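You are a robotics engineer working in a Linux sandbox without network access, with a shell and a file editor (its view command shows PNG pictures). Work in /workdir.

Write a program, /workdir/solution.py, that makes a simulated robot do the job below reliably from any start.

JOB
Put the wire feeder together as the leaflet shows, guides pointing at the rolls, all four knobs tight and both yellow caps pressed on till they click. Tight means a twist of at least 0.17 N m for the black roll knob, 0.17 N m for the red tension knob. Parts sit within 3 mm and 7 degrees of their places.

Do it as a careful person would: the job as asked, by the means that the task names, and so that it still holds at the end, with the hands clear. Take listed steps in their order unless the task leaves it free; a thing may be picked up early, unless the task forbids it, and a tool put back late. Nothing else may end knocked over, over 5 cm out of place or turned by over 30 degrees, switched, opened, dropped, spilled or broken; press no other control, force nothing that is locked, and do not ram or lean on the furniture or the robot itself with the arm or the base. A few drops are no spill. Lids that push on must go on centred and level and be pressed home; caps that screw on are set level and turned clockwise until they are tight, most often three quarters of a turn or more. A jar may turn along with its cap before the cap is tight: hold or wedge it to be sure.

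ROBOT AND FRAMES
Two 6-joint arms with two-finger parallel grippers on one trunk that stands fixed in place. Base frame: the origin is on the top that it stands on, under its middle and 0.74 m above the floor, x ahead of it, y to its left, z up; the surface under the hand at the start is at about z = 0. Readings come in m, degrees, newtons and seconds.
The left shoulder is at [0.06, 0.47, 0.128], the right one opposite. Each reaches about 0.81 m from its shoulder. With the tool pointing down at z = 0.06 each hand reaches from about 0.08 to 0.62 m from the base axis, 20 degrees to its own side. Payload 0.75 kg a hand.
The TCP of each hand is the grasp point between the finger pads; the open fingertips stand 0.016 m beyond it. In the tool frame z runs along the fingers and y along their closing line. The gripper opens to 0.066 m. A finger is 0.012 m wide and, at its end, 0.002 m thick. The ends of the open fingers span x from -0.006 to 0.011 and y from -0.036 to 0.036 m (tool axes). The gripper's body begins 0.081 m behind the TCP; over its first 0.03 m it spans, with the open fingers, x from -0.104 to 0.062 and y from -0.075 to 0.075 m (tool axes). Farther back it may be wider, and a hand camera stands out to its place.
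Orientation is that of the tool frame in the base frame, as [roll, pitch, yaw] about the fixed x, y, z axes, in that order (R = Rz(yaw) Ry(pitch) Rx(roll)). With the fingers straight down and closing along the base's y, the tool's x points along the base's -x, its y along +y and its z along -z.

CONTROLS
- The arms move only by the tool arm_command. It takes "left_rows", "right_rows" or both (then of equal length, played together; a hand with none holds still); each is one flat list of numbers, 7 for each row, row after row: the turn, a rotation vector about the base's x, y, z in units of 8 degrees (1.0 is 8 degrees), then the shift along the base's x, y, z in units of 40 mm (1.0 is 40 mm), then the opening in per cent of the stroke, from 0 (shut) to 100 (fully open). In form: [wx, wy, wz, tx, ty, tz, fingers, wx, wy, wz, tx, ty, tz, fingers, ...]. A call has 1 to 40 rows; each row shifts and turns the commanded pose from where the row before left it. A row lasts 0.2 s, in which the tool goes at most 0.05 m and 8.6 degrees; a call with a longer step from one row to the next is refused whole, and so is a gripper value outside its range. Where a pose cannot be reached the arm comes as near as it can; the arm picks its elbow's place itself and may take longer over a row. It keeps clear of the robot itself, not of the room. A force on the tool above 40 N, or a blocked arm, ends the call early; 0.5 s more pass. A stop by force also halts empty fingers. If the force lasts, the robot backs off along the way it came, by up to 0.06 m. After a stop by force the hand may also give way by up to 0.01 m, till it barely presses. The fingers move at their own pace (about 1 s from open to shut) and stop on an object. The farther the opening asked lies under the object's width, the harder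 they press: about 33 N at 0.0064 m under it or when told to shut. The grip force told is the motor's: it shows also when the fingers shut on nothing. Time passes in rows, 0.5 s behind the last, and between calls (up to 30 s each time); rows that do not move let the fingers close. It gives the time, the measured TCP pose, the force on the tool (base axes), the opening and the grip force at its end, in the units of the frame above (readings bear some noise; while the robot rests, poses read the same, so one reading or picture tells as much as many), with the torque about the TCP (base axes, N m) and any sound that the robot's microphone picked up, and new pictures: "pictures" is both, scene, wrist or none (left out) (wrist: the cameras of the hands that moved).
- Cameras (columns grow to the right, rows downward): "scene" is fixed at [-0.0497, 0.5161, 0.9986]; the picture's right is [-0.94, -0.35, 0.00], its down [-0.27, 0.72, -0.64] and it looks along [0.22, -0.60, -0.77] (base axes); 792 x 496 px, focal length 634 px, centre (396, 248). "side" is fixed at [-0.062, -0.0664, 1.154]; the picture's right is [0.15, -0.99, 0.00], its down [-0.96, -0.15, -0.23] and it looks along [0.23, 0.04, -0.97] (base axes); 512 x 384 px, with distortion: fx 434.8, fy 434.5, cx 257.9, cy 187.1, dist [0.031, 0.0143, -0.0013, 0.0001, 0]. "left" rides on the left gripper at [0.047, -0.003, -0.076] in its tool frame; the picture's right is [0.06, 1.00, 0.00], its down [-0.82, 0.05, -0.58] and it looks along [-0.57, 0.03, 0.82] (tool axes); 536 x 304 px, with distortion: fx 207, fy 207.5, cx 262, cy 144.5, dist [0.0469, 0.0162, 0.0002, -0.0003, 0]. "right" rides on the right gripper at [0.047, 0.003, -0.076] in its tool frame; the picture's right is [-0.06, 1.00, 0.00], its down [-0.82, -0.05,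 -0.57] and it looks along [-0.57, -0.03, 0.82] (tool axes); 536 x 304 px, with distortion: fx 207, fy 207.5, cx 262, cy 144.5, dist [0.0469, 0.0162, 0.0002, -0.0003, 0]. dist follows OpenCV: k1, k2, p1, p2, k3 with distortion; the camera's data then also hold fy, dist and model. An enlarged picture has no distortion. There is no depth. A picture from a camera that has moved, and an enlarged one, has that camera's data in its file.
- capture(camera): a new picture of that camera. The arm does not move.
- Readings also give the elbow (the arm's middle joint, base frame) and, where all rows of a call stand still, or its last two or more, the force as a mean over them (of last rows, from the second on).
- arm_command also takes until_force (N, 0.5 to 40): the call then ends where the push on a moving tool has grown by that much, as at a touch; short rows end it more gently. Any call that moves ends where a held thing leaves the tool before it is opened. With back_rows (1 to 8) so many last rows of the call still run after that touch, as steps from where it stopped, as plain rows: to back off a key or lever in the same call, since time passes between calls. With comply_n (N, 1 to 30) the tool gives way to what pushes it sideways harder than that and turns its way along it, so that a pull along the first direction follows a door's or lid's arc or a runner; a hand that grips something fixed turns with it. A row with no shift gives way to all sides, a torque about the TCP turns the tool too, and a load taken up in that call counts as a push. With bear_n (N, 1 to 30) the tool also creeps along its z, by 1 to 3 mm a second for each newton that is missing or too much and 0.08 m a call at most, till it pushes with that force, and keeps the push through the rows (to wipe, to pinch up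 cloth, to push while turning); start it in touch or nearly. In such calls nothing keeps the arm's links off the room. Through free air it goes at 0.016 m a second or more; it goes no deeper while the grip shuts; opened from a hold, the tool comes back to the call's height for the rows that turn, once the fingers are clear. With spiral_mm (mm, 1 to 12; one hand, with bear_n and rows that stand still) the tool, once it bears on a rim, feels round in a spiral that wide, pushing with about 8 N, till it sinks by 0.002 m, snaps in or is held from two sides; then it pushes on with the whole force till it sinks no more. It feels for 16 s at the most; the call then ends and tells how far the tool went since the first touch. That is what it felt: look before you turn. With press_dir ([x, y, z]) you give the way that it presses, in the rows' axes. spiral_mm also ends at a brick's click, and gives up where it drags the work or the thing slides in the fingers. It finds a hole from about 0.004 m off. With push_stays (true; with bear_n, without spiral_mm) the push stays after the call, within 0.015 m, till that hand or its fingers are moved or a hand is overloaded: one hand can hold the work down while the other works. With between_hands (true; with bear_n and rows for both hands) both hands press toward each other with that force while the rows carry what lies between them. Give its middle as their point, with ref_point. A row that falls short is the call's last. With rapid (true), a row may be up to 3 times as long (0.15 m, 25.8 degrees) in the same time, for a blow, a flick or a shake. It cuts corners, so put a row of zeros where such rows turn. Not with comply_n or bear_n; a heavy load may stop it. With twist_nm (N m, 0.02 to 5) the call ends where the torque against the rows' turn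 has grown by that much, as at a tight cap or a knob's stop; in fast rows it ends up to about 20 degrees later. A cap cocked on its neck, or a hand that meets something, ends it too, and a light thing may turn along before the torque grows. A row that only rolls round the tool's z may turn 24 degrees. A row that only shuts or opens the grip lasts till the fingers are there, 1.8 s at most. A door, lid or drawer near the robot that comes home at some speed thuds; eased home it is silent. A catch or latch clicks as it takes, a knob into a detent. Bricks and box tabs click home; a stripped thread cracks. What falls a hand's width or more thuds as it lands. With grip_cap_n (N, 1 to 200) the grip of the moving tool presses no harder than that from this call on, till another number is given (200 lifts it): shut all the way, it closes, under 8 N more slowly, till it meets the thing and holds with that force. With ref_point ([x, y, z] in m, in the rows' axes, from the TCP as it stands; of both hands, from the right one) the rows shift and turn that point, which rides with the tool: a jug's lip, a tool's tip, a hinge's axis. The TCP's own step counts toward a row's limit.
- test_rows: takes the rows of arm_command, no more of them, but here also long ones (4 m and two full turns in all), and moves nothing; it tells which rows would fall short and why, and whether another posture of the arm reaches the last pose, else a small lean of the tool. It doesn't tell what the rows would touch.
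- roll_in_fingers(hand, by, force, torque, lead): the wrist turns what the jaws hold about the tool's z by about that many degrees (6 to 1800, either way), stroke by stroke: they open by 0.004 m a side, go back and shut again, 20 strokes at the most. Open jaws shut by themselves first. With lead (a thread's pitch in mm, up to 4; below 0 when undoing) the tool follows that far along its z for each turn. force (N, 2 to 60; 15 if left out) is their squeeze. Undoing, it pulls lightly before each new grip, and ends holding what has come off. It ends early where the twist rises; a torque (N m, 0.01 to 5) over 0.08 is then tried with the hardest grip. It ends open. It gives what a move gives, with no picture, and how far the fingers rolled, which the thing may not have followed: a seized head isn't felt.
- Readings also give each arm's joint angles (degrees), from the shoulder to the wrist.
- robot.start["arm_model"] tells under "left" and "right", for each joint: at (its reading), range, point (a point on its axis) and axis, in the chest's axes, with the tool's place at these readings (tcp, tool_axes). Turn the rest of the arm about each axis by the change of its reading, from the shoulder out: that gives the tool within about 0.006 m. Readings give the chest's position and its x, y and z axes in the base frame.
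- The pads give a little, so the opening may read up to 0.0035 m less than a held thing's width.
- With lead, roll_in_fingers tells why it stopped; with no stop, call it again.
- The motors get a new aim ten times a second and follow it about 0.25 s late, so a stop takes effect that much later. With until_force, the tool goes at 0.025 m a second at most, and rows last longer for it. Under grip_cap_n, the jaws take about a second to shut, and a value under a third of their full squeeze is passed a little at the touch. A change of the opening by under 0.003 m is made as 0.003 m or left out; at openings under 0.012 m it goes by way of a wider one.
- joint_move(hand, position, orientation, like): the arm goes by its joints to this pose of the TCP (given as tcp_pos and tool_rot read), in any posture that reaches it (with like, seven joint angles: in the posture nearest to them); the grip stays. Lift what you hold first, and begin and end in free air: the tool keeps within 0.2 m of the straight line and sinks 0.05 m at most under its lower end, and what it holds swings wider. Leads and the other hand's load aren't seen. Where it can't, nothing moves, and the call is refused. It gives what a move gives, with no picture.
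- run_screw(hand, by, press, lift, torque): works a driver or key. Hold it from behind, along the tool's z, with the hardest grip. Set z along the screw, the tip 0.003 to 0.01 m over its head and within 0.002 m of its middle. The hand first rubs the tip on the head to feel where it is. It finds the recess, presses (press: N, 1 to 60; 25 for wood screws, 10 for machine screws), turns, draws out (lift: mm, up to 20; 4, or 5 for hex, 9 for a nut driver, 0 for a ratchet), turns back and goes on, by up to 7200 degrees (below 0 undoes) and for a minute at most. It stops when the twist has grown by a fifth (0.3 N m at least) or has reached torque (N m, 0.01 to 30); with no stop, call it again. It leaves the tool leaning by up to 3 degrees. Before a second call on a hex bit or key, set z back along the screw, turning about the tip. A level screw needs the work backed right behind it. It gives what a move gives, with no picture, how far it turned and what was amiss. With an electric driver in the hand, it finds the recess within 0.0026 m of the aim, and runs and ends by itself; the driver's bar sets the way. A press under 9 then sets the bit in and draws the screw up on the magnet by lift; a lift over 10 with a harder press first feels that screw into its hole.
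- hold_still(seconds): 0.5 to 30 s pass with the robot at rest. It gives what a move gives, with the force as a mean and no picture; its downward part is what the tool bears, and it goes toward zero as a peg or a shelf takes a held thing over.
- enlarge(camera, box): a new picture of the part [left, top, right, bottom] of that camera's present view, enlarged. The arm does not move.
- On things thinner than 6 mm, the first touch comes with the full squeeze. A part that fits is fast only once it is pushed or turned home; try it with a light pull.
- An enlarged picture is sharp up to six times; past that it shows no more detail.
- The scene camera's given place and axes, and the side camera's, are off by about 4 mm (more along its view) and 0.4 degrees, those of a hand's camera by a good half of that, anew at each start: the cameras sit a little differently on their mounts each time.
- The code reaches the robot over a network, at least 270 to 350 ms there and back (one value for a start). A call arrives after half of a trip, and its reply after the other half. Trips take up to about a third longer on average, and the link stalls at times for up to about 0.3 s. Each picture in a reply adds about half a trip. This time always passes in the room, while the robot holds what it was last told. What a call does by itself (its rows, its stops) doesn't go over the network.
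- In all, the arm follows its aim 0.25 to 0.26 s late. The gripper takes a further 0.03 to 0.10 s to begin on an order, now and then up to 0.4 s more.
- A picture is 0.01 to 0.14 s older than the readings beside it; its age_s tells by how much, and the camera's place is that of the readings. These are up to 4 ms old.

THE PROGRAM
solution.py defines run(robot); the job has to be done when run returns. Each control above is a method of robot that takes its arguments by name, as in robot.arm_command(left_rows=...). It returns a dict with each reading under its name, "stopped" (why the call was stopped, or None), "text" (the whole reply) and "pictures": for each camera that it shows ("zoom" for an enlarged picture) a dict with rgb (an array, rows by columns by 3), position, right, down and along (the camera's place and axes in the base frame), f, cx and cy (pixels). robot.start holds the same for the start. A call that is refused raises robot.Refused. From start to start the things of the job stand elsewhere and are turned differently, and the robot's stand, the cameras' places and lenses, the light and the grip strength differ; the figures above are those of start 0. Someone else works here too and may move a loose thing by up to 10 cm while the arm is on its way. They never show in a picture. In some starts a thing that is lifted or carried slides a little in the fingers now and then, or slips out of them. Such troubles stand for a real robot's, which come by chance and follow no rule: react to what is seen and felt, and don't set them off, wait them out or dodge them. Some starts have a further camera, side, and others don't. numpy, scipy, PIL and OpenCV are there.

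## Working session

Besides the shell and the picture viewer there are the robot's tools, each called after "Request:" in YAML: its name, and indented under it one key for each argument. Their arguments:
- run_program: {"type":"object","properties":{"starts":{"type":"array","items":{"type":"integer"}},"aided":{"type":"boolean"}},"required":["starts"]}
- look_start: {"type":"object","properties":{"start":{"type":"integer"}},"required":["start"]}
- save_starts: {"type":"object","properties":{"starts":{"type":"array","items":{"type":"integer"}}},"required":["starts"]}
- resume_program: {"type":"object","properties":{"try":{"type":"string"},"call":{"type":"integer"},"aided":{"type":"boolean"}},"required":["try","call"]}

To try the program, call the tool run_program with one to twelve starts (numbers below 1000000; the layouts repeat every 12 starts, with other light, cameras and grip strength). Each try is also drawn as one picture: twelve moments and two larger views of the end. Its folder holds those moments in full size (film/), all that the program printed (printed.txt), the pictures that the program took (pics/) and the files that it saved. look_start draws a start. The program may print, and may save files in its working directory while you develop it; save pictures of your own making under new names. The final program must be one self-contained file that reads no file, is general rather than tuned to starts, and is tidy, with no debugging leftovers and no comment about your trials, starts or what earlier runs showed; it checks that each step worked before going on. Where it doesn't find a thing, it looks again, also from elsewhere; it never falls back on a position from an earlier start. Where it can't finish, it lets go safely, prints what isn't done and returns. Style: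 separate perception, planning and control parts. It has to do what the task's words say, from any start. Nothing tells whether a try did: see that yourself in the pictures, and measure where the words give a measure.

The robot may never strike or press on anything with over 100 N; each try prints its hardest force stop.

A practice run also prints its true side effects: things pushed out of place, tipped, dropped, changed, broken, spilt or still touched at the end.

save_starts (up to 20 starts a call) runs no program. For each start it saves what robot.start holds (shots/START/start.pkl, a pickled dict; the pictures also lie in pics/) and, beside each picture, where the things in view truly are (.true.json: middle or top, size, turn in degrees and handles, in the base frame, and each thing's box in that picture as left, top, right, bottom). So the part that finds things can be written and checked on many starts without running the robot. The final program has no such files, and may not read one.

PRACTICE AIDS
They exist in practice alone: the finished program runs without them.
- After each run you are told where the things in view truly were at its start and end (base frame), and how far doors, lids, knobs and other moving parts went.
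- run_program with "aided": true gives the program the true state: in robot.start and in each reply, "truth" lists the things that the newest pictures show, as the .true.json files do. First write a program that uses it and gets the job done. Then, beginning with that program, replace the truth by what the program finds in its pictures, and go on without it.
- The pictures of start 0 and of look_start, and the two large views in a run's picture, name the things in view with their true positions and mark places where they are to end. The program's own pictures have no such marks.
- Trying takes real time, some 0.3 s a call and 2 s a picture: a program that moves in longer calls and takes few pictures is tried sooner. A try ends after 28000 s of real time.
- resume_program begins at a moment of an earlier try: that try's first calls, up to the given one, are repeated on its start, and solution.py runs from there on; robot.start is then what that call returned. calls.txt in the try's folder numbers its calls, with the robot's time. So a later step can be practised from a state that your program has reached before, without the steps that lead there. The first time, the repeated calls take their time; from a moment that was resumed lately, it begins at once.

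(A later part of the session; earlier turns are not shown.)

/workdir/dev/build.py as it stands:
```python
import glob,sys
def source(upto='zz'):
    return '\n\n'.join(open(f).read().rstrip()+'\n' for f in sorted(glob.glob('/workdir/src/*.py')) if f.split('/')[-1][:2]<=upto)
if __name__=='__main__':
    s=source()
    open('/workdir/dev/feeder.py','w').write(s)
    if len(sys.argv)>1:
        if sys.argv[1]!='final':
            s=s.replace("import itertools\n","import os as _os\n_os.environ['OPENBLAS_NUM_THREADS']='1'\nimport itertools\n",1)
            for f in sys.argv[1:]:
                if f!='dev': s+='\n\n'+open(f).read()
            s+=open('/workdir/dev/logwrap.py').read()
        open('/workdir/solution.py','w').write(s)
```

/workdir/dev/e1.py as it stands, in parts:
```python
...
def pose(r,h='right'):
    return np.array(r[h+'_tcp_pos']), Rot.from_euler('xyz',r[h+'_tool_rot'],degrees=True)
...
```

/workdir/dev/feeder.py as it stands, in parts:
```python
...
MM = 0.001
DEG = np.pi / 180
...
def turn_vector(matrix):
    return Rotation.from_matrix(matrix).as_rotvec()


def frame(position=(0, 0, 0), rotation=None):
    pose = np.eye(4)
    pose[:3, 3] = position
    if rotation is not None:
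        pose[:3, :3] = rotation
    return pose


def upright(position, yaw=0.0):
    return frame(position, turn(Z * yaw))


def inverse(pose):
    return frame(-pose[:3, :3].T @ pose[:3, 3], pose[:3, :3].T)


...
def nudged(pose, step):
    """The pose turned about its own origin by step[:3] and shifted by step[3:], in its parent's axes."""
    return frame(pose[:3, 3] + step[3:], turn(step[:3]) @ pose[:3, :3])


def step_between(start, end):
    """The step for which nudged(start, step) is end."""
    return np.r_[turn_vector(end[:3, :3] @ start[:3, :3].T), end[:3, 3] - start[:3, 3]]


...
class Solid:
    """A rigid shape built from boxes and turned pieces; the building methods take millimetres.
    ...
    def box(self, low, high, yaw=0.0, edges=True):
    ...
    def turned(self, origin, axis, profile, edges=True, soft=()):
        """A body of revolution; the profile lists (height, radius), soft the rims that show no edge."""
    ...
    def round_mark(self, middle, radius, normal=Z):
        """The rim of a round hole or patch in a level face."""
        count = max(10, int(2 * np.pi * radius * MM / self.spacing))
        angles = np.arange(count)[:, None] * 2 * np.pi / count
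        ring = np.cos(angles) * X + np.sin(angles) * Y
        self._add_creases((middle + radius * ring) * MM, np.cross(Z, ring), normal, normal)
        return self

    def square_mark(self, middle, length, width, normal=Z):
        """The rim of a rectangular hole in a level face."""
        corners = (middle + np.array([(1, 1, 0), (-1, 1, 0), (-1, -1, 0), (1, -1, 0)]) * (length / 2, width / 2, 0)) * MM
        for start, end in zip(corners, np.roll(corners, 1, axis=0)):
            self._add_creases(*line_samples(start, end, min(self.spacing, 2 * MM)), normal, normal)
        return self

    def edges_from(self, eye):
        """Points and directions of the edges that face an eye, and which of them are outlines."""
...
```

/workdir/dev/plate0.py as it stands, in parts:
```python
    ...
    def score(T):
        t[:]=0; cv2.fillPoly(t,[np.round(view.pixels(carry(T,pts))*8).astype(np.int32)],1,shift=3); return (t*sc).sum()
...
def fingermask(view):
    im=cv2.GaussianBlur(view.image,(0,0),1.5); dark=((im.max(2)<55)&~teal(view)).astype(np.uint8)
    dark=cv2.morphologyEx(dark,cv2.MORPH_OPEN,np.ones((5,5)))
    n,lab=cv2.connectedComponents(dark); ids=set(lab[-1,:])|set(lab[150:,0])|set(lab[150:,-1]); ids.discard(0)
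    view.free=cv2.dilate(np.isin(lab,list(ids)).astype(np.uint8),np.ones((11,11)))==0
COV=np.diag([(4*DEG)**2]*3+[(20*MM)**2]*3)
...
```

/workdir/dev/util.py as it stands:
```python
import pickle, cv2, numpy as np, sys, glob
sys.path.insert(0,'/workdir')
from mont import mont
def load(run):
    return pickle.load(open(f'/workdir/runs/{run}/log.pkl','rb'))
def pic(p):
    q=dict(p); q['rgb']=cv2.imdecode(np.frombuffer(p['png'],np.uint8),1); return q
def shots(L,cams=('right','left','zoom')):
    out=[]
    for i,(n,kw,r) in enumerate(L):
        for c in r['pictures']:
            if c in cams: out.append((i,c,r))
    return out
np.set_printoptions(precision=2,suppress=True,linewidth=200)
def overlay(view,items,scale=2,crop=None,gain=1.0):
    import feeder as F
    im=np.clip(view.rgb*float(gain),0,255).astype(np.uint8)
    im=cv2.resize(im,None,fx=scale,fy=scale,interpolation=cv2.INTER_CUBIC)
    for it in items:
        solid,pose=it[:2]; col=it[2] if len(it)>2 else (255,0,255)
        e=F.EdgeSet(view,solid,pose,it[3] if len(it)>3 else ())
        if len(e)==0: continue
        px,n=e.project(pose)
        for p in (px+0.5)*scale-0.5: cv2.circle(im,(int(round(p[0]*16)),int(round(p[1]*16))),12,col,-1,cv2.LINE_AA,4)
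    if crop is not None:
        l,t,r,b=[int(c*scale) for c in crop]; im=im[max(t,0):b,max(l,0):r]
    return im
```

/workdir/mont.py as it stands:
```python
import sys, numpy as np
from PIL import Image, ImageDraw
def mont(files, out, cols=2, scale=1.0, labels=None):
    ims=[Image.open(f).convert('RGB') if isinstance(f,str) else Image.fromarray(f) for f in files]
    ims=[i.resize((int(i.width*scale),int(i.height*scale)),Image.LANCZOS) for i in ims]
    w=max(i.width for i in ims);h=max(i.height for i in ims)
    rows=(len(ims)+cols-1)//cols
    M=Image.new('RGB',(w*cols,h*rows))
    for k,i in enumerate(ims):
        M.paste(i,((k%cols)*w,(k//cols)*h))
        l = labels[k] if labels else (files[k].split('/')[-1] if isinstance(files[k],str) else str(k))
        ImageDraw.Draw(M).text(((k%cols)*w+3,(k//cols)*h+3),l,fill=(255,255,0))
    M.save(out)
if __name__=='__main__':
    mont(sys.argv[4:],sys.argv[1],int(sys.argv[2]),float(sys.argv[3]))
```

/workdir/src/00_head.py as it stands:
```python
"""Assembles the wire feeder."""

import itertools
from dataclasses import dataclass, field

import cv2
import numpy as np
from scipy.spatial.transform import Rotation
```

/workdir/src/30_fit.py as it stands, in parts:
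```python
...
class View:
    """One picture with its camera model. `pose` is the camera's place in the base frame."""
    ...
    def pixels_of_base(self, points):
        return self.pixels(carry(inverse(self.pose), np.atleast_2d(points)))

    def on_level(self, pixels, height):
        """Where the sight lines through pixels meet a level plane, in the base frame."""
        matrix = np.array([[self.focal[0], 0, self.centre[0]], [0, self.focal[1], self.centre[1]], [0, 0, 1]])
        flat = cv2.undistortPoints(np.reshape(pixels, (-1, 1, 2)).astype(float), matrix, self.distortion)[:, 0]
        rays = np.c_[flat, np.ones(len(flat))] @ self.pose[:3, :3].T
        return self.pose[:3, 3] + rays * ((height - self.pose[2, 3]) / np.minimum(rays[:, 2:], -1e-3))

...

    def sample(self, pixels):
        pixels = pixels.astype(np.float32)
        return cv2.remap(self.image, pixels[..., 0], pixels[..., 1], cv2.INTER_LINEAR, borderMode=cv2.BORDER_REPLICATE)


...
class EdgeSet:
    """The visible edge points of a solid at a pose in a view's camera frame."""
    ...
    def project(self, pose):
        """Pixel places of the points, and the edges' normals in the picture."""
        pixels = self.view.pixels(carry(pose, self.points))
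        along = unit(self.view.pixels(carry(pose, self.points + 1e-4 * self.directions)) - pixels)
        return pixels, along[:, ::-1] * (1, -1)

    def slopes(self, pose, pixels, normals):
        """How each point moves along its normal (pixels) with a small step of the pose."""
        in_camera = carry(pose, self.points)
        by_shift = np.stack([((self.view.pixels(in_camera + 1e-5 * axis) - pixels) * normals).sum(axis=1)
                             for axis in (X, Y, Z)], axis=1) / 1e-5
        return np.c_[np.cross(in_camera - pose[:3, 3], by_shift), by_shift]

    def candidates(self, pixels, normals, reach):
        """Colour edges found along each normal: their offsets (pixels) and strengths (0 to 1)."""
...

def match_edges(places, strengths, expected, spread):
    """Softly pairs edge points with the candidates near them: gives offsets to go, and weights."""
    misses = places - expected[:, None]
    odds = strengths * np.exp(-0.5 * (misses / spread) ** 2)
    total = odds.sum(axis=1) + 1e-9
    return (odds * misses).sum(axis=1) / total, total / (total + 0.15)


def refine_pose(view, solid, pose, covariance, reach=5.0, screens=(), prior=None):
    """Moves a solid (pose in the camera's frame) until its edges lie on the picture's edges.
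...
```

```bash
cd /workdir/dev; python3 - <<'EOF'
from util import *
ims=[]
for run in ('005_start1','005_start3','005_start10'):
    L=load(run); S=shots(L,('zoom','scene'))
    ims+=[np.clip(pic(r['pictures'][c])['rgb']*(1.8 if c=='zoom' else 1),0,255).astype(np.uint8)[:,(130 if c=='zoom' else 230):][:,:540] for i,c,r in S[1:4]]
mont(ims,'/workdir/tmp/a.png',3,1)
EOF
```

```text
(no output)
```

View /workdir/tmp/a.png

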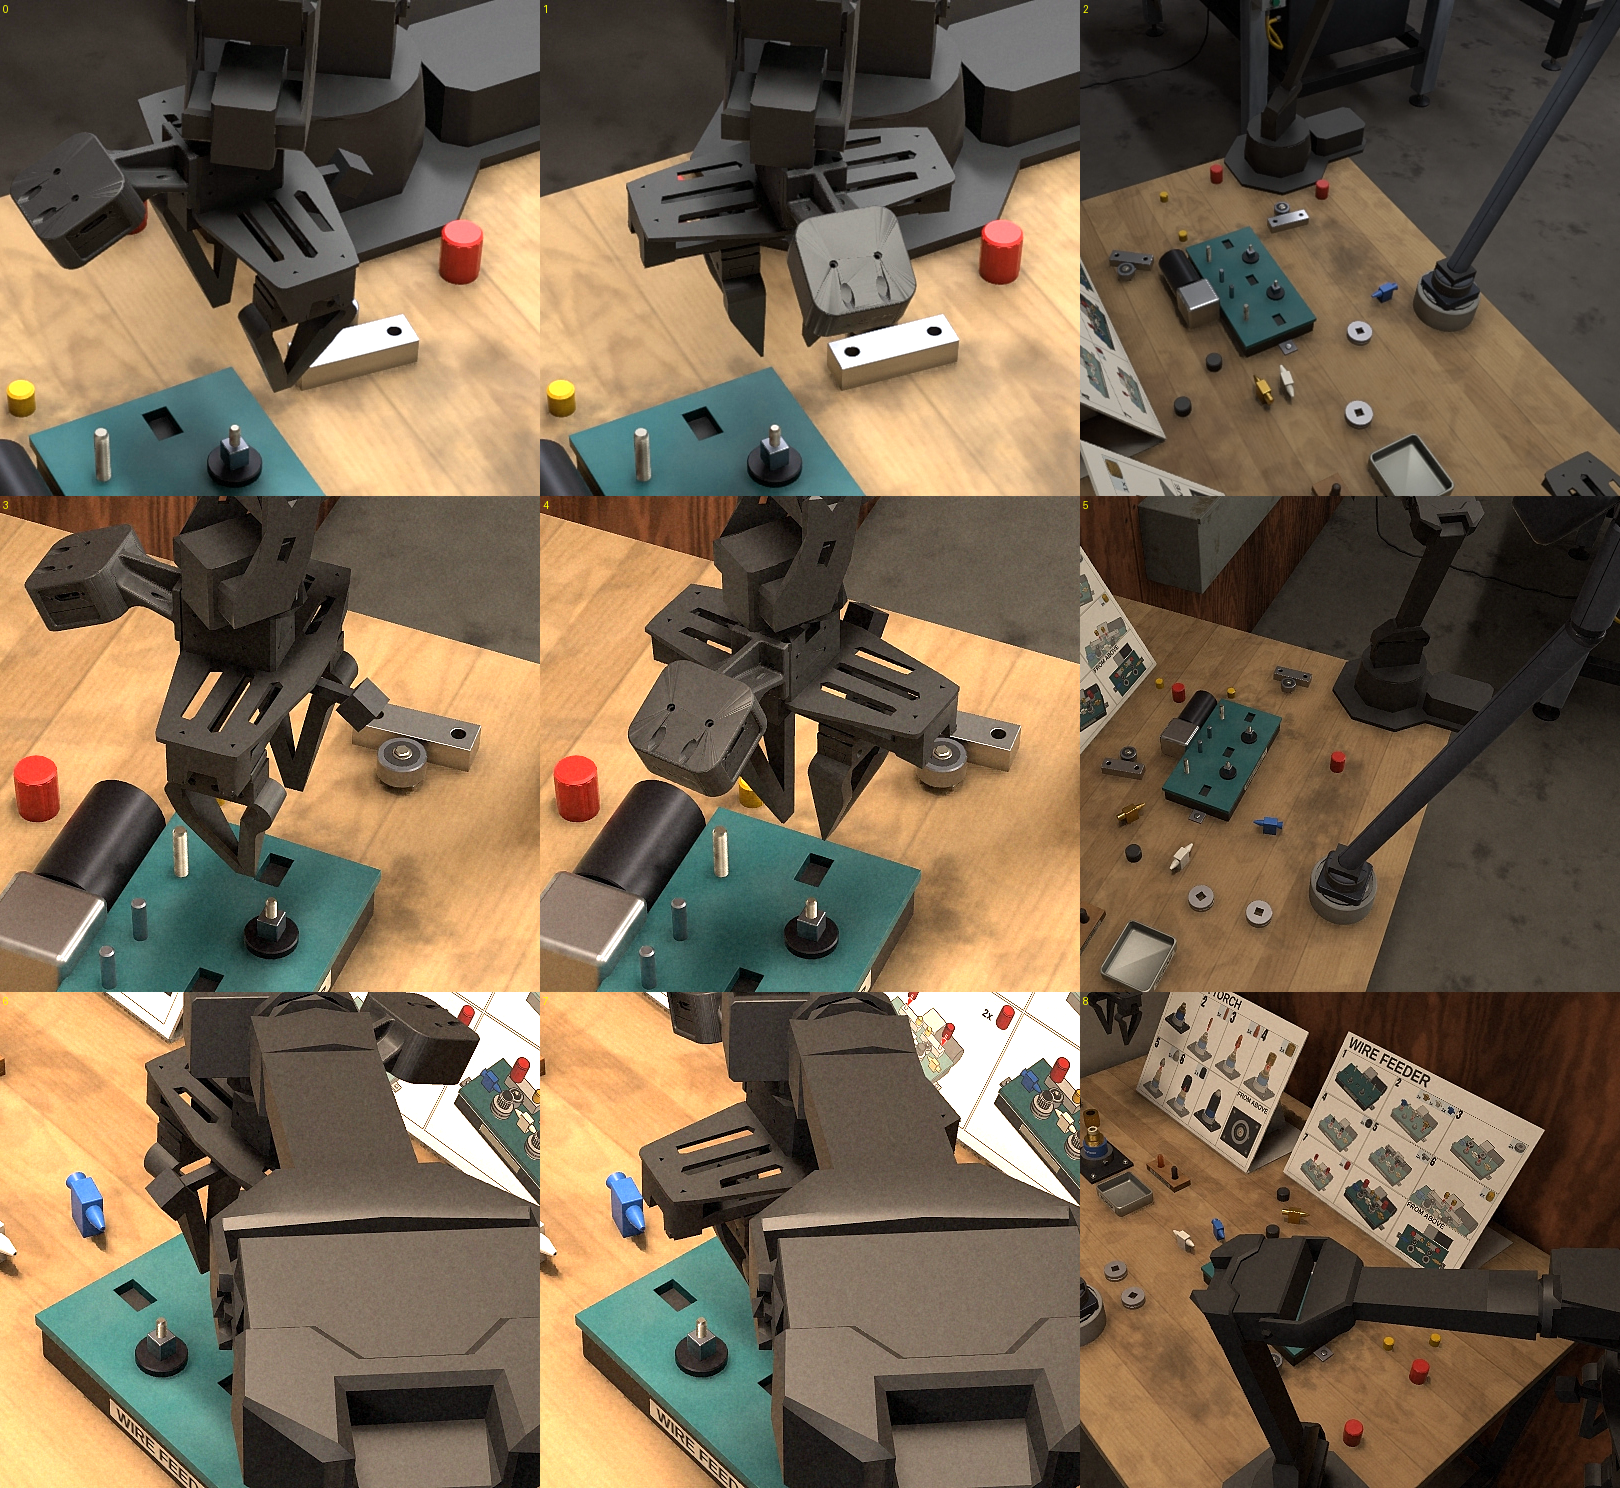

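```bash
cd /workdir/dev; python3 - <<'EOF'
from util import *
ims=[]
for run in ('005_start1','005_start3','005_start10'):
    L=load(run); S=shots(L,('zoom',))
    for i,c,r in S[8:18]:
        im=pic(r['pictures'][c])['rgb']; ims.append((255*(im[248-130:248+130,396-160:396+160]/255.)**0.75).astype(np.uint8))
mont(ims,'/workdir/tmp/a.png',5,1)
EOF
```

```text
(no output)
```

View /workdir/tmp/a.png

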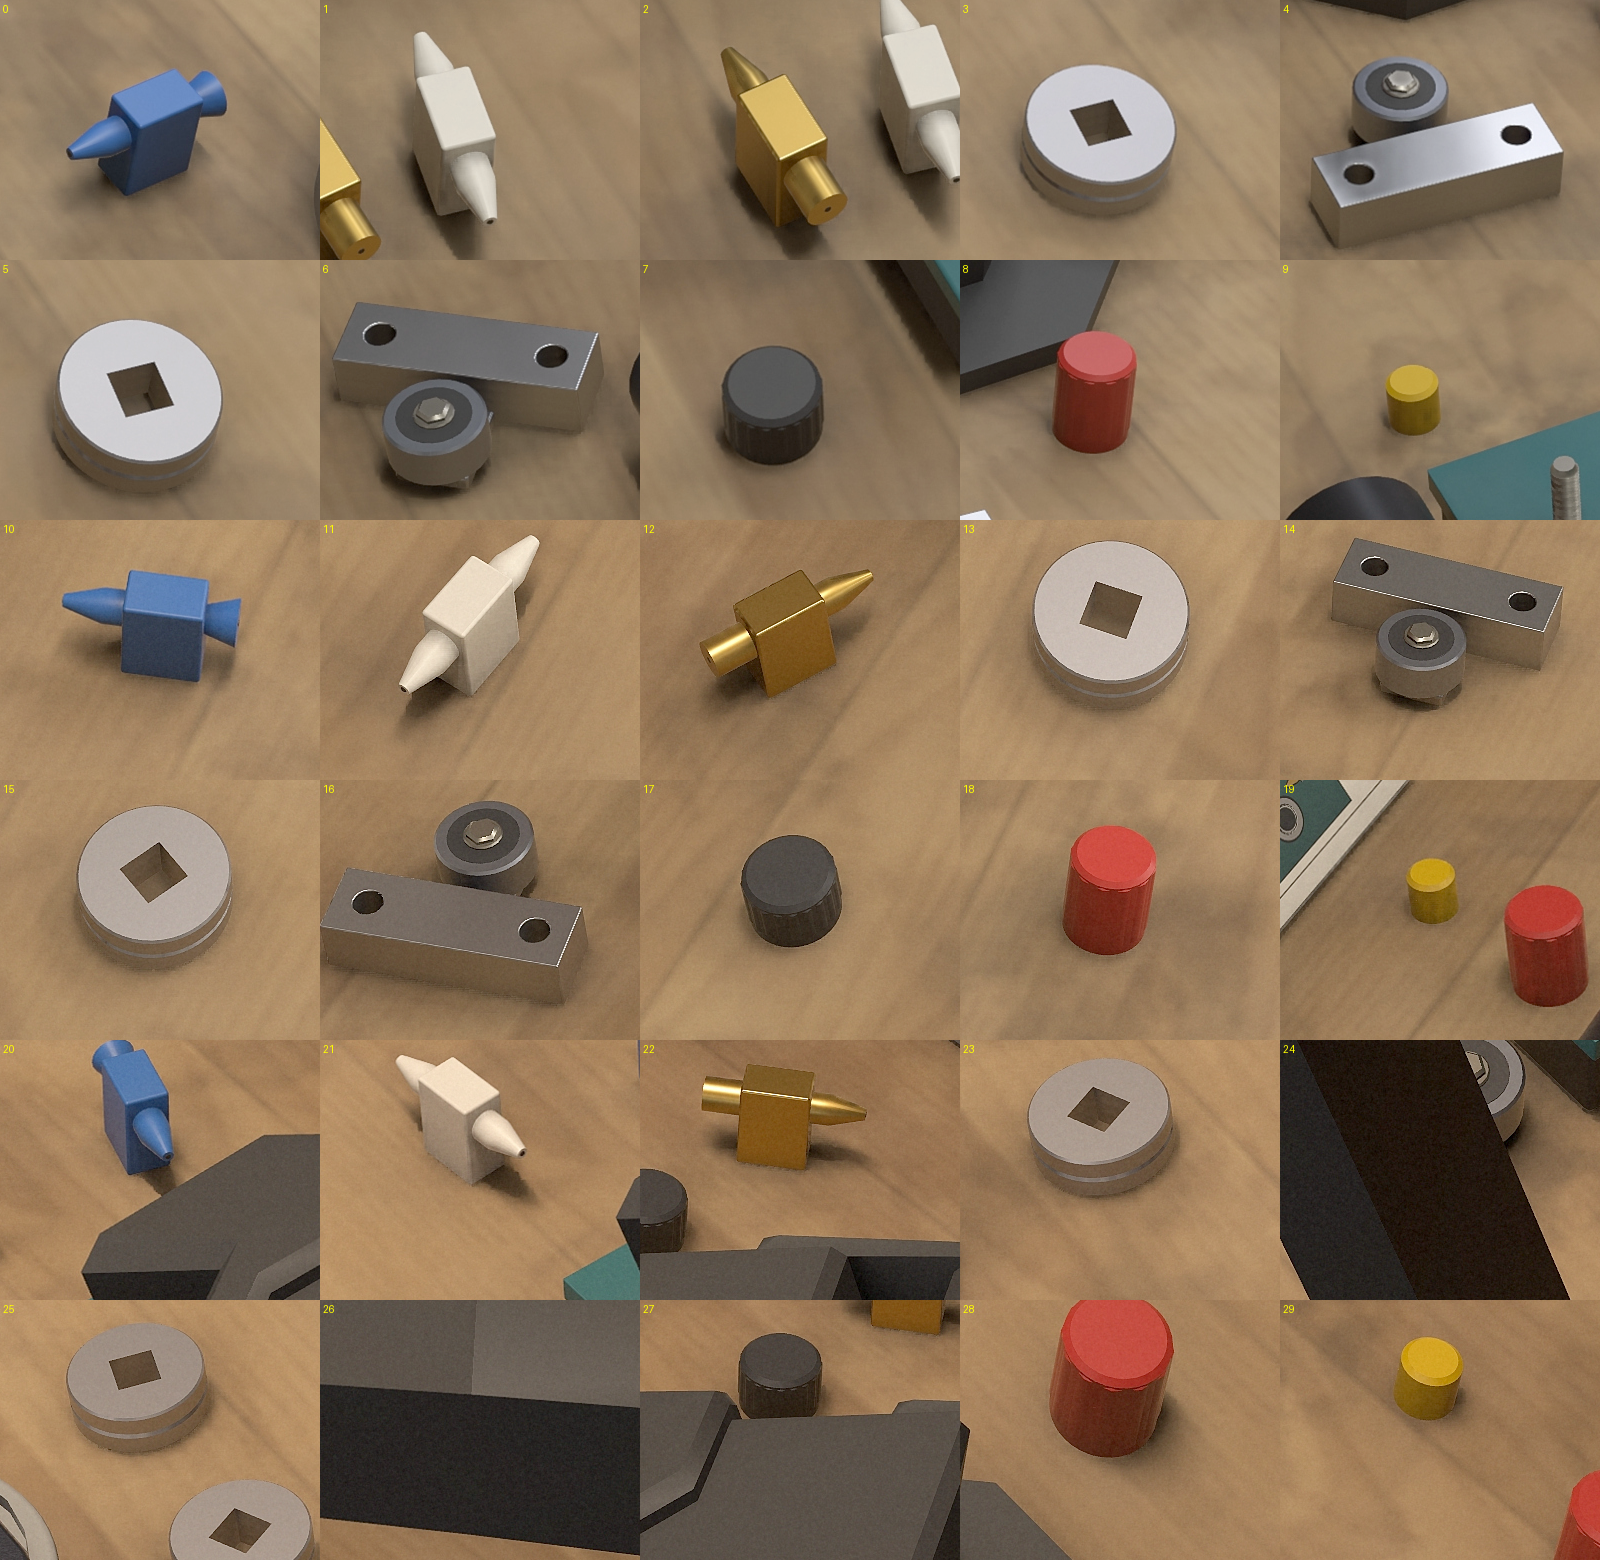

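```bash
cd /workdir; python3 - <<'EOF'
s=open('src/30_fit.py').read()
s=s.replace('''    def sample(self, pixels):''','''    @cached_property
    def edge_maps(self):
        """How clear an edge there is at each pixel (0 to 255), for each of eight directions of its normal."""
        by_column = cv2.Sobel(self.image, cv2.CV_32F, 1, 0, scale=0.25)
        by_row = cv2.Sobel(self.image, cv2.CV_32F, 0, 1, scale=0.25)
        cc, cr, rr = ((a * b).sum(axis=2) for a, b in ((by_column, by_column), (by_column, by_row), (by_row, by_row)))
        floor = cc + rr + (6.0 + 0.1 * self.image.mean(axis=2)) ** 2
        maps = []
        for angle in np.arange(8) * np.pi / 8:
            c, s = float(np.cos(angle)), float(np.sin(angle))
            clear = ((c * c * cc + 2 * c * s * cr + s * s * rr) / floor) ** 3 * self.free
            maps.append(np.uint8(255 * cv2.GaussianBlur(clear, (0, 0), 1.0)))
        return np.array(maps)

    def sample(self, pixels):''')
s=s.replace('''def match_edges(''','''def slide_onto_edges(view, solid, pose, reach, screens=()):
    """Tries all shifts of the solid's edges across the picture: gives the best one (pixels) and its score."""
    edges = EdgeSet(view, solid, pose, screens)
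    if len(edges) < 10:
        return np.zeros(2), 0.0
    pixels, normals = edges.project(pose)
    bins = np.round(np.arctan2(normals[:, 1], normals[:, 0]) * 8 / np.pi).astype(int) % 8
    reach, stride = int(reach), 1 + len(edges) // 200
    votes = np.zeros((2 * reach + 1, 2 * reach + 1), np.int32)
    for (column, row), direction in zip(np.round(pixels[::stride]).astype(int) - reach, bins[::stride]):
        patch = view.edge_maps[direction, max(row, 0):row + 2 * reach + 1, max(column, 0):column + 2 * reach + 1]
        top, left = max(-row, 0), max(-column, 0)
        votes[top:top + patch.shape[0], left:left + patch.shape[1]] += patch
    row, column = np.unravel_index(votes.argmax(), votes.shape)
    return np.array([column, row]) - reach, votes.max() / 255 / len(bins[::stride])


def match_edges(''')
open('src/30_fit.py','w').write(s)
s=open('src/00_head.py').read()
s=s.replace("field\n","field\nfrom functools import cached_property\n")
open('src/00_head.py','w').write(s)
EOF
python3 dev/build.py
cat > dev/shapecal.py <<'EOF'
from util import *
from feeder import *
from scipy.spatial import cKDTree
def calibrate(builder,p,obs,free=None,sig=2.0,sched=((8,4),(6,3),(5,2),(4,1.5),(3,1),(3,0.8),(3,0.7),(3,0.7))):
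    """obs: list of [view,pose,cov,prior]"""
    names=free or list(p); p=dict(p); p0=dict(p); n=len(names)
    for reach,spread in sched:
        S=builder(p); Sd=[builder({**p,k:p[k]+0.02}) for k in names]
        H=np.eye(n)/sig**2; g=-np.array([p[k]-p0[k] for k in names])/sig**2; back=[]
        for o in obs:
            v,T,cov,prior=o[:4]; e=EdgeSet(v,S,T,o[4] if len(o)>4 else ())
            if len(e)<10: back.append(None); continue
            px,nr=e.project(T); pl,st=e.candidates(px,nr,reach); J=e.slopes(T,px,nr)
            m,w=match_edges(pl,st,np.zeros(len(e)),spread); eye=inverse(T)[:3,3]
            Jp=np.zeros((len(e),n))
            for k,s2 in enumerate(Sd):
                P2=s2.edges_from(eye)[0]; d,i=cKDTree(P2).query(e.points); ok=d<0.1*MM
                Jp[ok,k]=(((P2[i]-e.points)@T[:3,:3].T)*J[:,3:]).sum(1)[ok]/0.02
            w=w/spread**2; K=np.linalg.inv(cov)
            A=J.T*w@J+K; B=J.T*w@Jp; a=J.T@(w*m)-K@step_between(prior,T); Ai=np.linalg.inv(A)
            H+=Jp.T*w@Jp-B.T@Ai@B; g+=Jp.T@(w*m)-B.T@Ai@a; back.append((Ai,a,B))
        dp=np.linalg.solve(H,g)
        for k,d in zip(names,dp): p[k]+=d
        for o,b in zip(obs,back):
            if b: o[1]=nudged(o[1],b[0]@(b[1]-b[2]@dp))
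    sd=np.sqrt(np.diag(np.linalg.inv(H)))
    print(' '.join(f'{k}={p[k]:.2f}({s:.2f})' for k,s in zip(names,sd)))
    return p
def wcov(v,rot,pos):
    R=v.pose[:3,:3].T; B=np.kron(np.eye(2),R); return B@np.diag(np.r_[np.array(rot)*DEG,np.array(pos)*MM]**2)@B.T
def slide(v,S,W,reach):
    sh,sc=slide_onto_edges(v,S,inverse(v.pose)@W,reach)
    return frame(v.on_level(v.pixels_of_base(W[:3,3])+sh,W[2,3])[0],W[:3,:3]),sc
EOF
cat > dev/parts0.py <<'EOF'
from shapecal import *
G=lambda p:type('P',(),p)
def nose(s,g,ax): return s.turned((0,0,g.h),ax,[(g.l,g.r),(g.n1,g.r),(g.n2,g.r2)],soft=(1,))
def block(g): return Solid(1).box((-g.l,-g.w,0),(g.l,g.w,g.H))
GP=dict(l=10,w=7,H=30,h=22,r=4.5,n1=16,n2=28,r2=1.7)
def blue(p): g=G(p); return nose(block(g),g,X).turned((0,0,g.h),-X,[(g.l,g.a),(g.b,g.c)])
def white(p): g=G(p); return nose(nose(block(g),g,X),g,-X)
def brass(p): g=G(p); return nose(block(g),g,X).turned((0,0,g.h),-X,[(g.l,g.a),(g.b,g.a)])
def roll(p): g=G(p); return Solid(1).turned((0,0,0),Z,[(0,g.r),(g.H,g.r)]).square_mark((0,0,g.H),g.s,g.s)
def knob(p): g=G(p); return Solid(1).turned((0,0,0),Z,[(0,g.r0),(g.h,g.r),(g.H,g.r2)])
def arm(p):
    g=G(p); s=Solid(1).box((-g.l,-g.w,0),(g.l,g.w,g.H)).round_mark((g.hx,g.hy,g.H),g.hr).round_mark((-g.hx,g.hy,g.H),g.hr)
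    s.turned((g.rx,g.ry,0),Z,[(g.z0,g.rr),(g.z1,g.rr),(g.z2,g.rr2)]).round_mark((g.rx,g.ry,g.z2),g.ri).turned((g.rx,g.ry,0),Z,[(g.z2,g.rb),(g.z2+1,g.rb)],soft=(1,))
    return s
defs={'blue':(blue,dict(GP,a=4,b=20,c=6.5),(-4,0)),'white':(white,GP,(0,0)),'brass':(brass,dict(GP,a=5.5,b=23),(-2.5,0)),'drive':(roll,dict(r=20,H=14,s=13),(0,0)),
 'black':(knob,dict(r0=12.5,r=12.5,h=16.5,H=18,r2=11),(0,0)),'red':(knob,dict(r0=12.5,r=12.5,h=30.5,H=32,r2=11),(0,0)),'yellow':(knob,dict(r0=8,r=8,h=14.5,H=16,r2=6.5),(0,0)),
 'pressure':(arm,dict(l=37,w=11,H=20,hx=26.5,hy=0,hr=4.6,rx=0,ry=-27,z0=7,z1=19,z2=20,rr=15,rr2=14,ri=10,rb=5.5),(0,17.5))}
if __name__=='__main__':
  obs={k:[] for k in defs}; ims=[]
  for run in ('005_start1','005_start3','005_start10'):
    L=load(run); S=shots(L,('zoom',)); tr=[t for t in [r for n,k,r in L if n=='capture'][0]['truth'] if t['centre'][1]<0.2 and t['name']!='leaflet']
    for t,(i,c,r) in zip(tr,S[8:]):
        k=t['name'].split()[0]; b,p,off=defs[k]; v=View(pic(r['pictures'][c]))
        W=upright((*t['centre'][:2],0),t['yaw']*DEG)@frame((off[0]*MM,off[1]*MM,0))
        W2,sc=slide(v,b(p),W,70); del v.edge_maps
        print(k,round(sc,2),(W2-W)[:2,3]*1000,end='; ')
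        if sc>0.15 and not (run[-2:]=='10' and k in('pressure',)): T=inverse(v.pose)@W2; obs[k].append([v,T,wcov(v,(.3,.3,2),(10,10,2)),T])
    print()
  for k,(b,p,off) in defs.items():
    print(k,end=': '); p=calibrate(b,p,obs[k]); v,T=obs[k][1][:2]
    ims.append(overlay(v,[(b(p),T)],1.25,(236,118,556,378),1.4))
  mont(ims,'/workdir/tmp/a.png',4)
EOF
cd dev; time python3 parts0.py
```

```text
blue 0.42 [ 7.66 -1.69]; white 0.39 [ 7.89 -0.25]; brass 0.32 [8.21 0.16]; drive 0.38 [ 7.66 -0.79]; pressure 0.28 [ 9.38 -1.57]; drive 0.35 [7.27 0.12]; pressure 0.24 [11.26  1.77]; black 0.47 [ 8.3  -0.29]; red 0.55 [ 8.26 -4.05]; yellow 0.46 [ 9.41 -2.16]; black 0.46 [ 8.58 -0.19]; red 0.48 [ 9.6  -4.12]; yellow 0.47 [ 9.81 -3.17]; 
blue 0.47 [ 6.98 -6.72]; white 0.35 [ 6.77 -4.85]; brass 0.24 [ 6.99 -5.24]; drive 0.26 [ 6.19 -6.06]; pressure 0.29 [ 7.45 -5.99]; drive 0.26 [ 5.35 -6.11]; pressure 0.18 [ 6.75 -5.51]; black 0.45 [ 6.5  -5.81]; red 0.47 [ 6.5  -7.89]; yellow 0.43 [ 8.74 -8.32]; black 0.45 [ 6.78 -5.69]; red 0.45 [ 8.32 -8.1 ]; yellow 0.44 [ 8.35 -9.36]; 
blue 0.51 [ 8.13 22.57]; white 0.35 [ 7.83 21.84]; brass 0.31 [11.48 22.93]; drive 0.34 [ 4.93 19.22]; pressure 0.09 [11.57 14.81]; drive 0.33 [ 4.35 21.11]; pressure 0.09 [-10.25  14.86]; black 0.41 [10.48 22.91]; red 0.43 [ 8.79 12.94]; yellow 0.43 [10.77 15.49]; black 0.47 [12.77 25.29]; red 0.41 [10.79 14.42]; yellow 0.43 [11.85 14.85]; 
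blue: l=10.79(0.03) w=6.84(0.02) H=29.59(0.10) h=20.72(0.08) r=5.00(0.03) n1=17.06(0.22) n2=28.21(0.08) r2=1.78(0.05) a=3.88(0.09) b=20.34(0.08) c=6.83(0.07)
white: l=10.88(0.03) w=6.90(0.02) H=29.48(0.11) h=21.20(0.10) r=4.83(0.03) n1=17.65(0.16) n2=28.21(0.07) r2=1.61(0.04)
brass: l=10.95(0.02) w=6.44(0.02) H=30.51(0.10) h=21.34(0.08) r=4.97(0.04) n1=17.16(0.23) n2=28.37(0.08) r2=1.77(0.06) a=5.54(0.02) b=23.11(0.04)
drive: r=19.39(0.02) H=16.27(0.04) s=12.54(0.03)
black: r0=12.81(0.03) r=12.67(0.02) h=16.23(0.05) H=17.88(0.05) r2=11.11(0.03)
red: r0=12.78(0.02) r=12.79(0.02) h=30.37(0.06) H=31.97(0.06) r2=11.17(0.02)
yellow: r0=7.86(0.03) r=8.02(0.02) h=14.72(0.07) H=14.80(0.06) r2=8.06(0.02)
pressure: l=36.96(0.04) w=11.96(0.02) H=18.60(0.05) hx=26.18(0.04) hy=0.00(0.03) hr=4.68(0.02) rx=-0.47(0.03) ry=-28.00(0.05) z0=4.51(0.07) z1=16.93(0.07) z2=18.09(0.05) rr=15.02(0.03) rr2=14.34(0.03) ri=11.08(0.02) rb=5.54(0.04)
real	0m9.424s
user	0m8.955s
sys	0m0.603s
```

View /workdir/tmp/a.png

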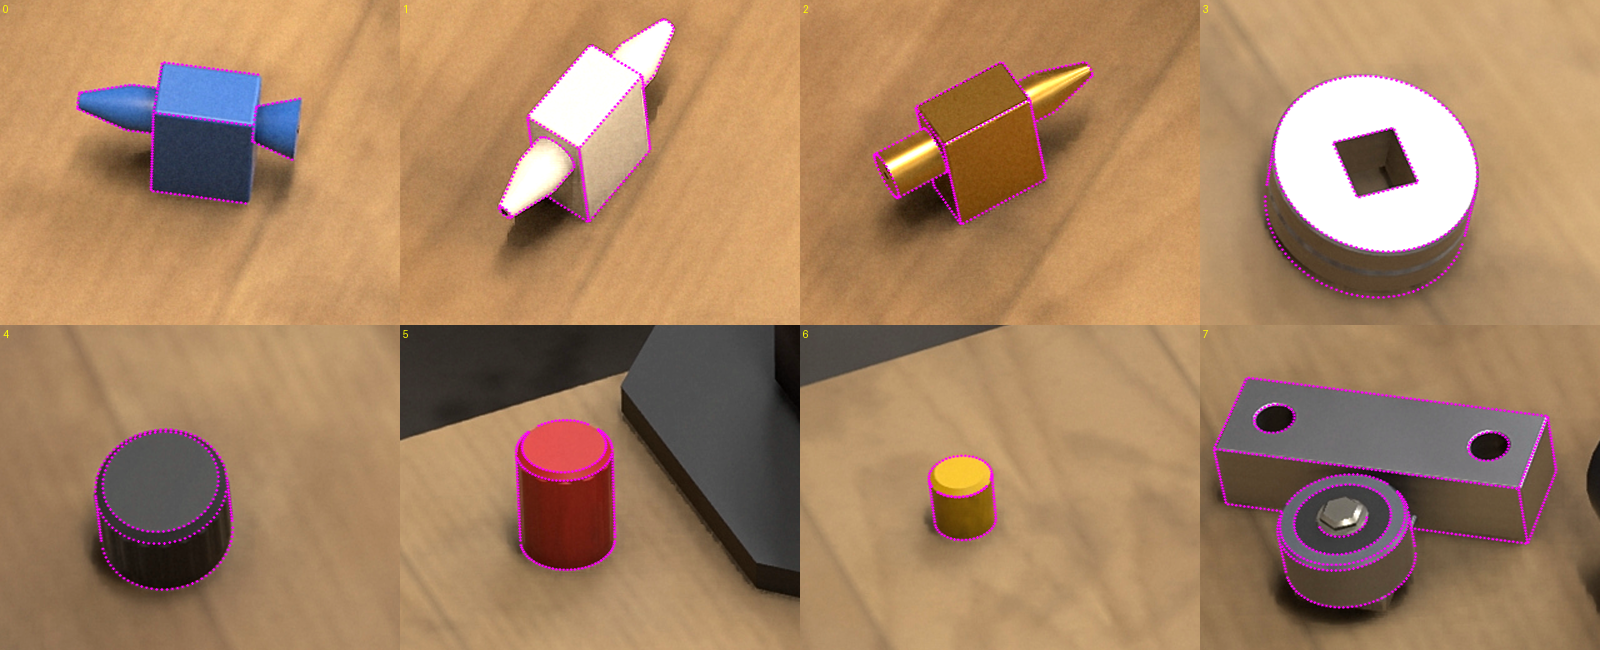

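```bash
cd /workdir/dev; cat > plate1.py <<'EOF'
from shapecal import *
from plate0 import teal, acquire, fingermask, COV
P1=dict(L=120,y0=-62.5,y1=62.5,th=6,px=96,py=-7.5,pl=23,pw=15,pd=10,sx=46,sy=-27.5,dr=15,dh=5,sq=5.8,sh=18,tr=3,tht=31,ix=20,iy=40,ir=4,ih=27,ox=72,orr=4,oh=34,bi=2,bh=26)
def plate(p,spacing=2.5):
    g=type('P',(),p)
    s=Solid(spacing).box((-g.L,g.y0,-g.th),(g.L,g.y1,0)).box((-g.L+g.bi,g.y0+g.bi,-g.bh),(g.L-g.bi,g.y1-g.bi,-g.th))
    for x in (-g.px,0,g.px): s.square_mark((x,g.py,0),g.pl,g.pw)
    for k in (-1,1):
        s.turned((k*g.sx,g.sy,0),Z,[(0,g.dr),(g.dh,g.dr)])
        s.box((k*g.sx-g.sq,g.sy-g.sq,g.dh),(k*g.sx+g.sq,g.sy+g.sq,g.sh))
        s.turned((k*g.sx,g.sy,0),Z,[(g.sh,g.tr),(g.tht,g.tr)])
        s.turned((k*g.ix,g.iy,0),Z,[(0,g.ir),(g.ih,g.ir)])
        s.turned((k*g.ox,g.iy,0),Z,[(0,g.orr),(g.oh,g.orr)])
    s.box((-30,63,-26),(20,116,20),edges=False).turned((19,88,-3),X,[(0,23),(80,23)],edges=False)
    return s
if __name__=='__main__':
    S=plate(P1); obs=[]
    for run in ('005_start1','005_start3','005_start10'):
        L=load(run); SS=shots(L,('zoom',))
        for j in (2,5):
            if run[-2:]=='10' and j==2: continue
            W=upright((0.283,-0.18,0.026),-90*DEG)
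            for i,c,r in SS[j:j+3]:
                v=View(pic(r['pictures'][c]))
                if i==SS[j][0]: W,sc=slide(v,S,W,60); del v.edge_maps
                T=inverse(v.pose)@W; cov=wcov(v,(.5,.5,2),(10,10,6)); f=refine_pose(v,S,T,cov,8); W=v.pose@f.pose
                print(run,i,round(sc,2),round(f.support,2),W[:3,3]*1000,turn_vector(W[:3,:3])/DEG)
                if f.support>0.25: obs.append([v,f.pose,cov,f.pose])
    free=[k for k in P1 if k not in('L','py')]
    p=calibrate(plate,P1,obs,free)
    ims=[overlay(o[0],[(plate(p),o[1])],1,None,1.5) for o in (obs[0],obs[7])]
    out=pickle.load(open('/workdir/tmp/plate0.pkl','rb')); obs2=[]; S=plate(p)
    for run,(W,res) in out.items():
        L=load(run)
        for i,c,T,sup in res[:21]:
            v=View(pic(L[i][2]['pictures'][c])); fingermask(v); f=refine_pose(v,S,T,COV,8)
            if f.support>0.55: obs2.append([v,f.pose,COV,f.pose])
    print(len(obs2)); p=calibrate(plate,p,obs2,free,sched=((3,1),(3,.8),(3,.7),(3,.6)))
    mont(ims,'/workdir/tmp/a.png',2)
EOF
time python3 plate1.py
```

```text
005_start1 9 0.42 0.53 [ 279.82 -182.56   21.75] [ -0.44   0.12 -89.7 ]
005_start1 10 0.42 0.39 [ 278.8  -184.21   19.66] [ -0.77   0.22 -89.63]
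005_start1 11 0.42 0.5 [ 280.   -182.18   22.42] [ -0.31   0.21 -89.82]
005_start1 12 0.43 0.65 [ 289.13 -172.76   14.79] [  0.4   -2.14 -90.19]
005_start1 13 0.43 0.49 [ 288.83 -173.19   16.11] [  0.39  -1.65 -90.15]
005_start1 14 0.43 0.56 [ 288.13 -172.9    19.5 ] [  1.27  -1.27 -89.96]
005_start3 9 0.36 0.56 [ 284.66 -178.64   33.92] [  0.87   0.1  -89.58]
005_start3 10 0.36 0.41 [ 283.98 -176.88   35.87] [  0.87   0.6  -89.47]
005_start3 11 0.36 0.44 [ 284.87 -179.13   33.49] [  1.13  -0.08 -89.49]
005_start3 12 0.43 0.67 [ 277.69 -170.77   14.04] [ -0.02  -0.78 -90.07]
005_start3 13 0.43 0.56 [ 276.44 -171.89   21.62] [ -0.53  -0.69 -89.97]
005_start3 14 0.43 0.56 [ 275.81 -170.24   25.38] [  0.43   0.41 -89.89]
005_start10 12 0.41 0.59 [ 280.73 -171.98   28.89] [  1.7    0.55 -89.82]
005_start10 13 0.41 0.5 [ 280.54 -171.12   30.08] [  1.71   1.65 -89.69]
005_start10 14 0.41 0.52 [ 280.05 -169.89   32.63] [  1.62   0.8  -89.82]
y0=-63.10(0.02) y1=63.36(0.02) th=8.08(0.04) px=95.58(0.02) pl=23.47(0.03) pw=15.28(0.02) pd=10.00(2.00) sx=45.79(0.01) sy=-27.64(0.02) dr=15.01(0.01) dh=5.50(0.03) sq=5.75(0.01) sh=19.68(0.04) tr=2.90(0.02) tht=30.68(0.06) ix=19.35(0.02) iy=39.30(0.02) ir=3.97(0.01) ih=26.30(0.05) ox=72.05(0.02) orr=3.78(0.01) oh=33.37(0.07) bi=2.78(0.02) bh=32.71(0.08)
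55
y0=-63.35(0.02) y1=63.68(0.03) th=7.11(0.06) px=95.67(0.02) pl=23.28(0.03) pw=15.06(0.02) pd=10.00(2.00) sx=45.88(0.01) sy=-27.68(0.02) dr=15.00(0.01) dh=5.67(0.04) sq=5.86(0.01) sh=19.20(0.04) tr=2.82(0.01) tht=30.70(0.06) ix=19.37(0.02) iy=39.68(0.02) ir=3.90(0.01) ih=26.07(0.05) ox=72.21(0.02) orr=3.59(0.01) oh=33.61(0.05) bi=2.57(0.02) bh=34.75(0.10)
real	0m42.432s
user	0m42.202s
sys	0m0.406s
```

View /workdir/tmp/a.png

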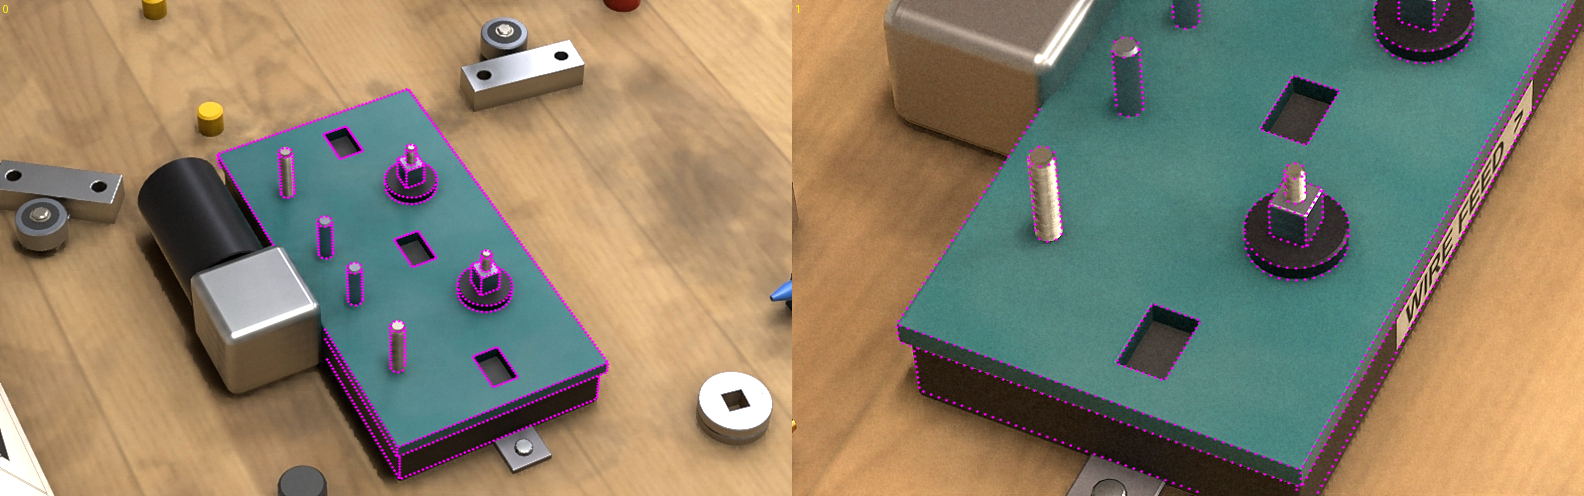

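```bash
cd /workdir/dev; cat > plate2.py <<'EOF'
from shapecal import *
from plate0 import teal, acquire, fingermask, COV
P1=dict(x0=-120.5,x1=120.5,y0=-56,y1=71,th=8,px=96,pl=23.4,pw=15.3,s0=-46,s1=46,sy=-20.2,dr=15,dh=5.7,sq=5.8,sh=19.6,tr=2.9,tht=31,i0=-19.5,i1=19.5,iy=47.2,oy=47.2,ir=4,ih=26.4,o0=-72.4,o1=72.4,orr=3.8,oh=33.5,bi=3,bh=34,
 g0=-26,g1=26,gy=123,gz=16,my=97,mz=-8,mr=23,mx=105,tx=143,t0=-20,t1=6)
def plate(p,spacing=2.5):
    g=type('P',(),p)
    s=Solid(spacing).box((g.x0,g.y0,-g.th),(g.x1,g.y1,0)).box((g.x0+g.bi,g.y0+g.bi,-g.bh),(g.x1-g.bi,g.y1-g.bi,-g.th))
    for x in (-g.px,0,g.px): s.square_mark((x,0,0),g.pl,g.pw)
    for sx,ix,ox in ((g.s0,g.i0,g.o0),(g.s1,g.i1,g.o1)):
        s.turned((sx,g.sy,0),Z,[(0,g.dr),(g.dh,g.dr)])
        s.box((sx-g.sq,g.sy-g.sq,g.dh),(sx+g.sq,g.sy+g.sq,g.sh))
        s.turned((sx,g.sy,0),Z,[(g.sh,g.tr),(g.tht,g.tr)])
        s.turned((ix,g.iy,0),Z,[(0,g.ir),(g.ih,g.ir)])
        s.turned((ox,g.oy,0),Z,[(0,g.orr),(g.oh,g.orr)])
    s.box((g.g0,g.y1,-g.bh),(g.g1,g.gy,g.gz),edges=E).turned((0,g.my,g.mz),X,[(g.g1,g.mr),(g.mx,g.mr)],edges=E)
    if E: s.box((-g.tx,g.t0,-g.bh),(g.tx,g.t1,-g.bh+3))
    return s
E=False
if __name__=='__main__':
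    S=plate(P1); obs=[]
    for run in ('005_start1','005_start3','005_start10'):
        L=load(run); SS=shots(L,('zoom',))
        for j in (2,5):
            if run[-2:]=='10' and j==2: continue
            W=upright((0.276,-0.18,0.034),-90*DEG)
            for i,c,r in SS[j:j+3]:
                v=View(pic(r['pictures'][c]))
                if i==SS[j][0]: W,sc=slide(v,S,W,60); del v.edge_maps
                T=inverse(v.pose)@W; cov=wcov(v,(.5,.5,2),(10,10,6)); f=refine_pose(v,S,T,cov,8); W=v.pose@f.pose
                if i==SS[j][0]: print(run,i,round(sc,2),round(f.support,2),W[:3,3]*1000,turn_vector(W[:3,:3])/DEG)
                if f.support>0.25: obs.append([v,f.pose,cov,f.pose])
    free=[k for k in list(P1)[:-11] if k not in('px',)]
    p=calibrate(plate,P1,obs,free,sched=((6,3),(4,1.5),(3,1),(3,.8),(3,.7),(3,.6)))
    out=pickle.load(open('/workdir/tmp/plate0.pkl','rb')); obs2=[]; S=plate(p)
    for run,(W,res) in out.items():
        L=load(run)
        for i,c,T,sup in res[:21]:
            v=View(pic(L[i][2]['pictures'][c])); fingermask(v); f=refine_pose(v,S,T@frame((0,-0.0075,0)),COV,8)
            if f.support>0.55: obs2.append([v,f.pose,COV,f.pose])
    print(len(obs2)); p=calibrate(plate,p,obs2,free,sched=((3,1),(3,.8),(3,.7),(3,.6)))
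    E=True
    ims=[overlay(o[0],[(plate(p),o[1])],s,None,1.5) for o,s in ((obs[0],1),(obs[6],1),(obs[3],1.3),(obs[9],1.3))]
    mont(ims,'/workdir/tmp/a.png',2)
EOF
time python3 plate2.py
```

```text
005_start1 9 0.44 0.7 [ 273.67 -180.94   23.62] [  0.18   0.05 -89.79]
005_start1 12 0.36 0.7 [ 282.69 -171.96    9.43] [ -0.76  -0.29 -90.13]
005_start3 9 0.4 0.74 [ 280.98 -186.04   24.28] [ -0.     0.12 -89.8 ]
005_start3 12 0.35 0.73 [ 271.48 -170.44    7.82] [  0.46  -0.76 -90.06]
005_start10 12 0.38 0.7 [ 276.35 -177.82   16.13] [  0.58   0.44 -90.03]
x0=-120.44(0.03) x1=120.54(0.03) y0=-56.06(0.02) y1=71.43(0.02) th=8.25(0.03) pl=23.57(0.03) pw=15.40(0.02) s0=-45.91(0.02) s1=46.10(0.02) sy=-20.33(0.01) dr=15.14(0.01) dh=5.48(0.03) sq=5.79(0.01) sh=19.73(0.04) tr=2.93(0.01) tht=30.88(0.06) i0=-19.45(0.03) i1=19.41(0.03) iy=47.14(0.02) oy=47.18(0.02) ir=4.01(0.01) ih=26.57(0.05) o0=-72.46(0.03) o1=72.50(0.04) orr=3.90(0.01) oh=33.28(0.06) bi=2.47(0.02) bh=34.98(0.06)
55
x0=-120.45(0.04) x1=120.40(0.04) y0=-56.10(0.02) y1=71.29(0.03) th=6.86(0.06) pl=23.38(0.03) pw=15.13(0.02) s0=-46.12(0.03) s1=45.98(0.02) sy=-20.26(0.02) dr=15.07(0.01) dh=5.64(0.04) sq=5.88(0.01) sh=19.22(0.04) tr=2.82(0.01) tht=30.74(0.06) i0=-19.51(0.03) i1=19.36(0.03) iy=47.23(0.03) oy=47.57(0.03) ir=3.90(0.01) ih=26.26(0.05) o0=-72.63(0.04) o1=72.47(0.03) orr=3.61(0.01) oh=33.52(0.05) bi=2.55(0.02) bh=34.82(0.10)
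real	0m32.829s
user	0m32.727s
sys	0m0.288s
```

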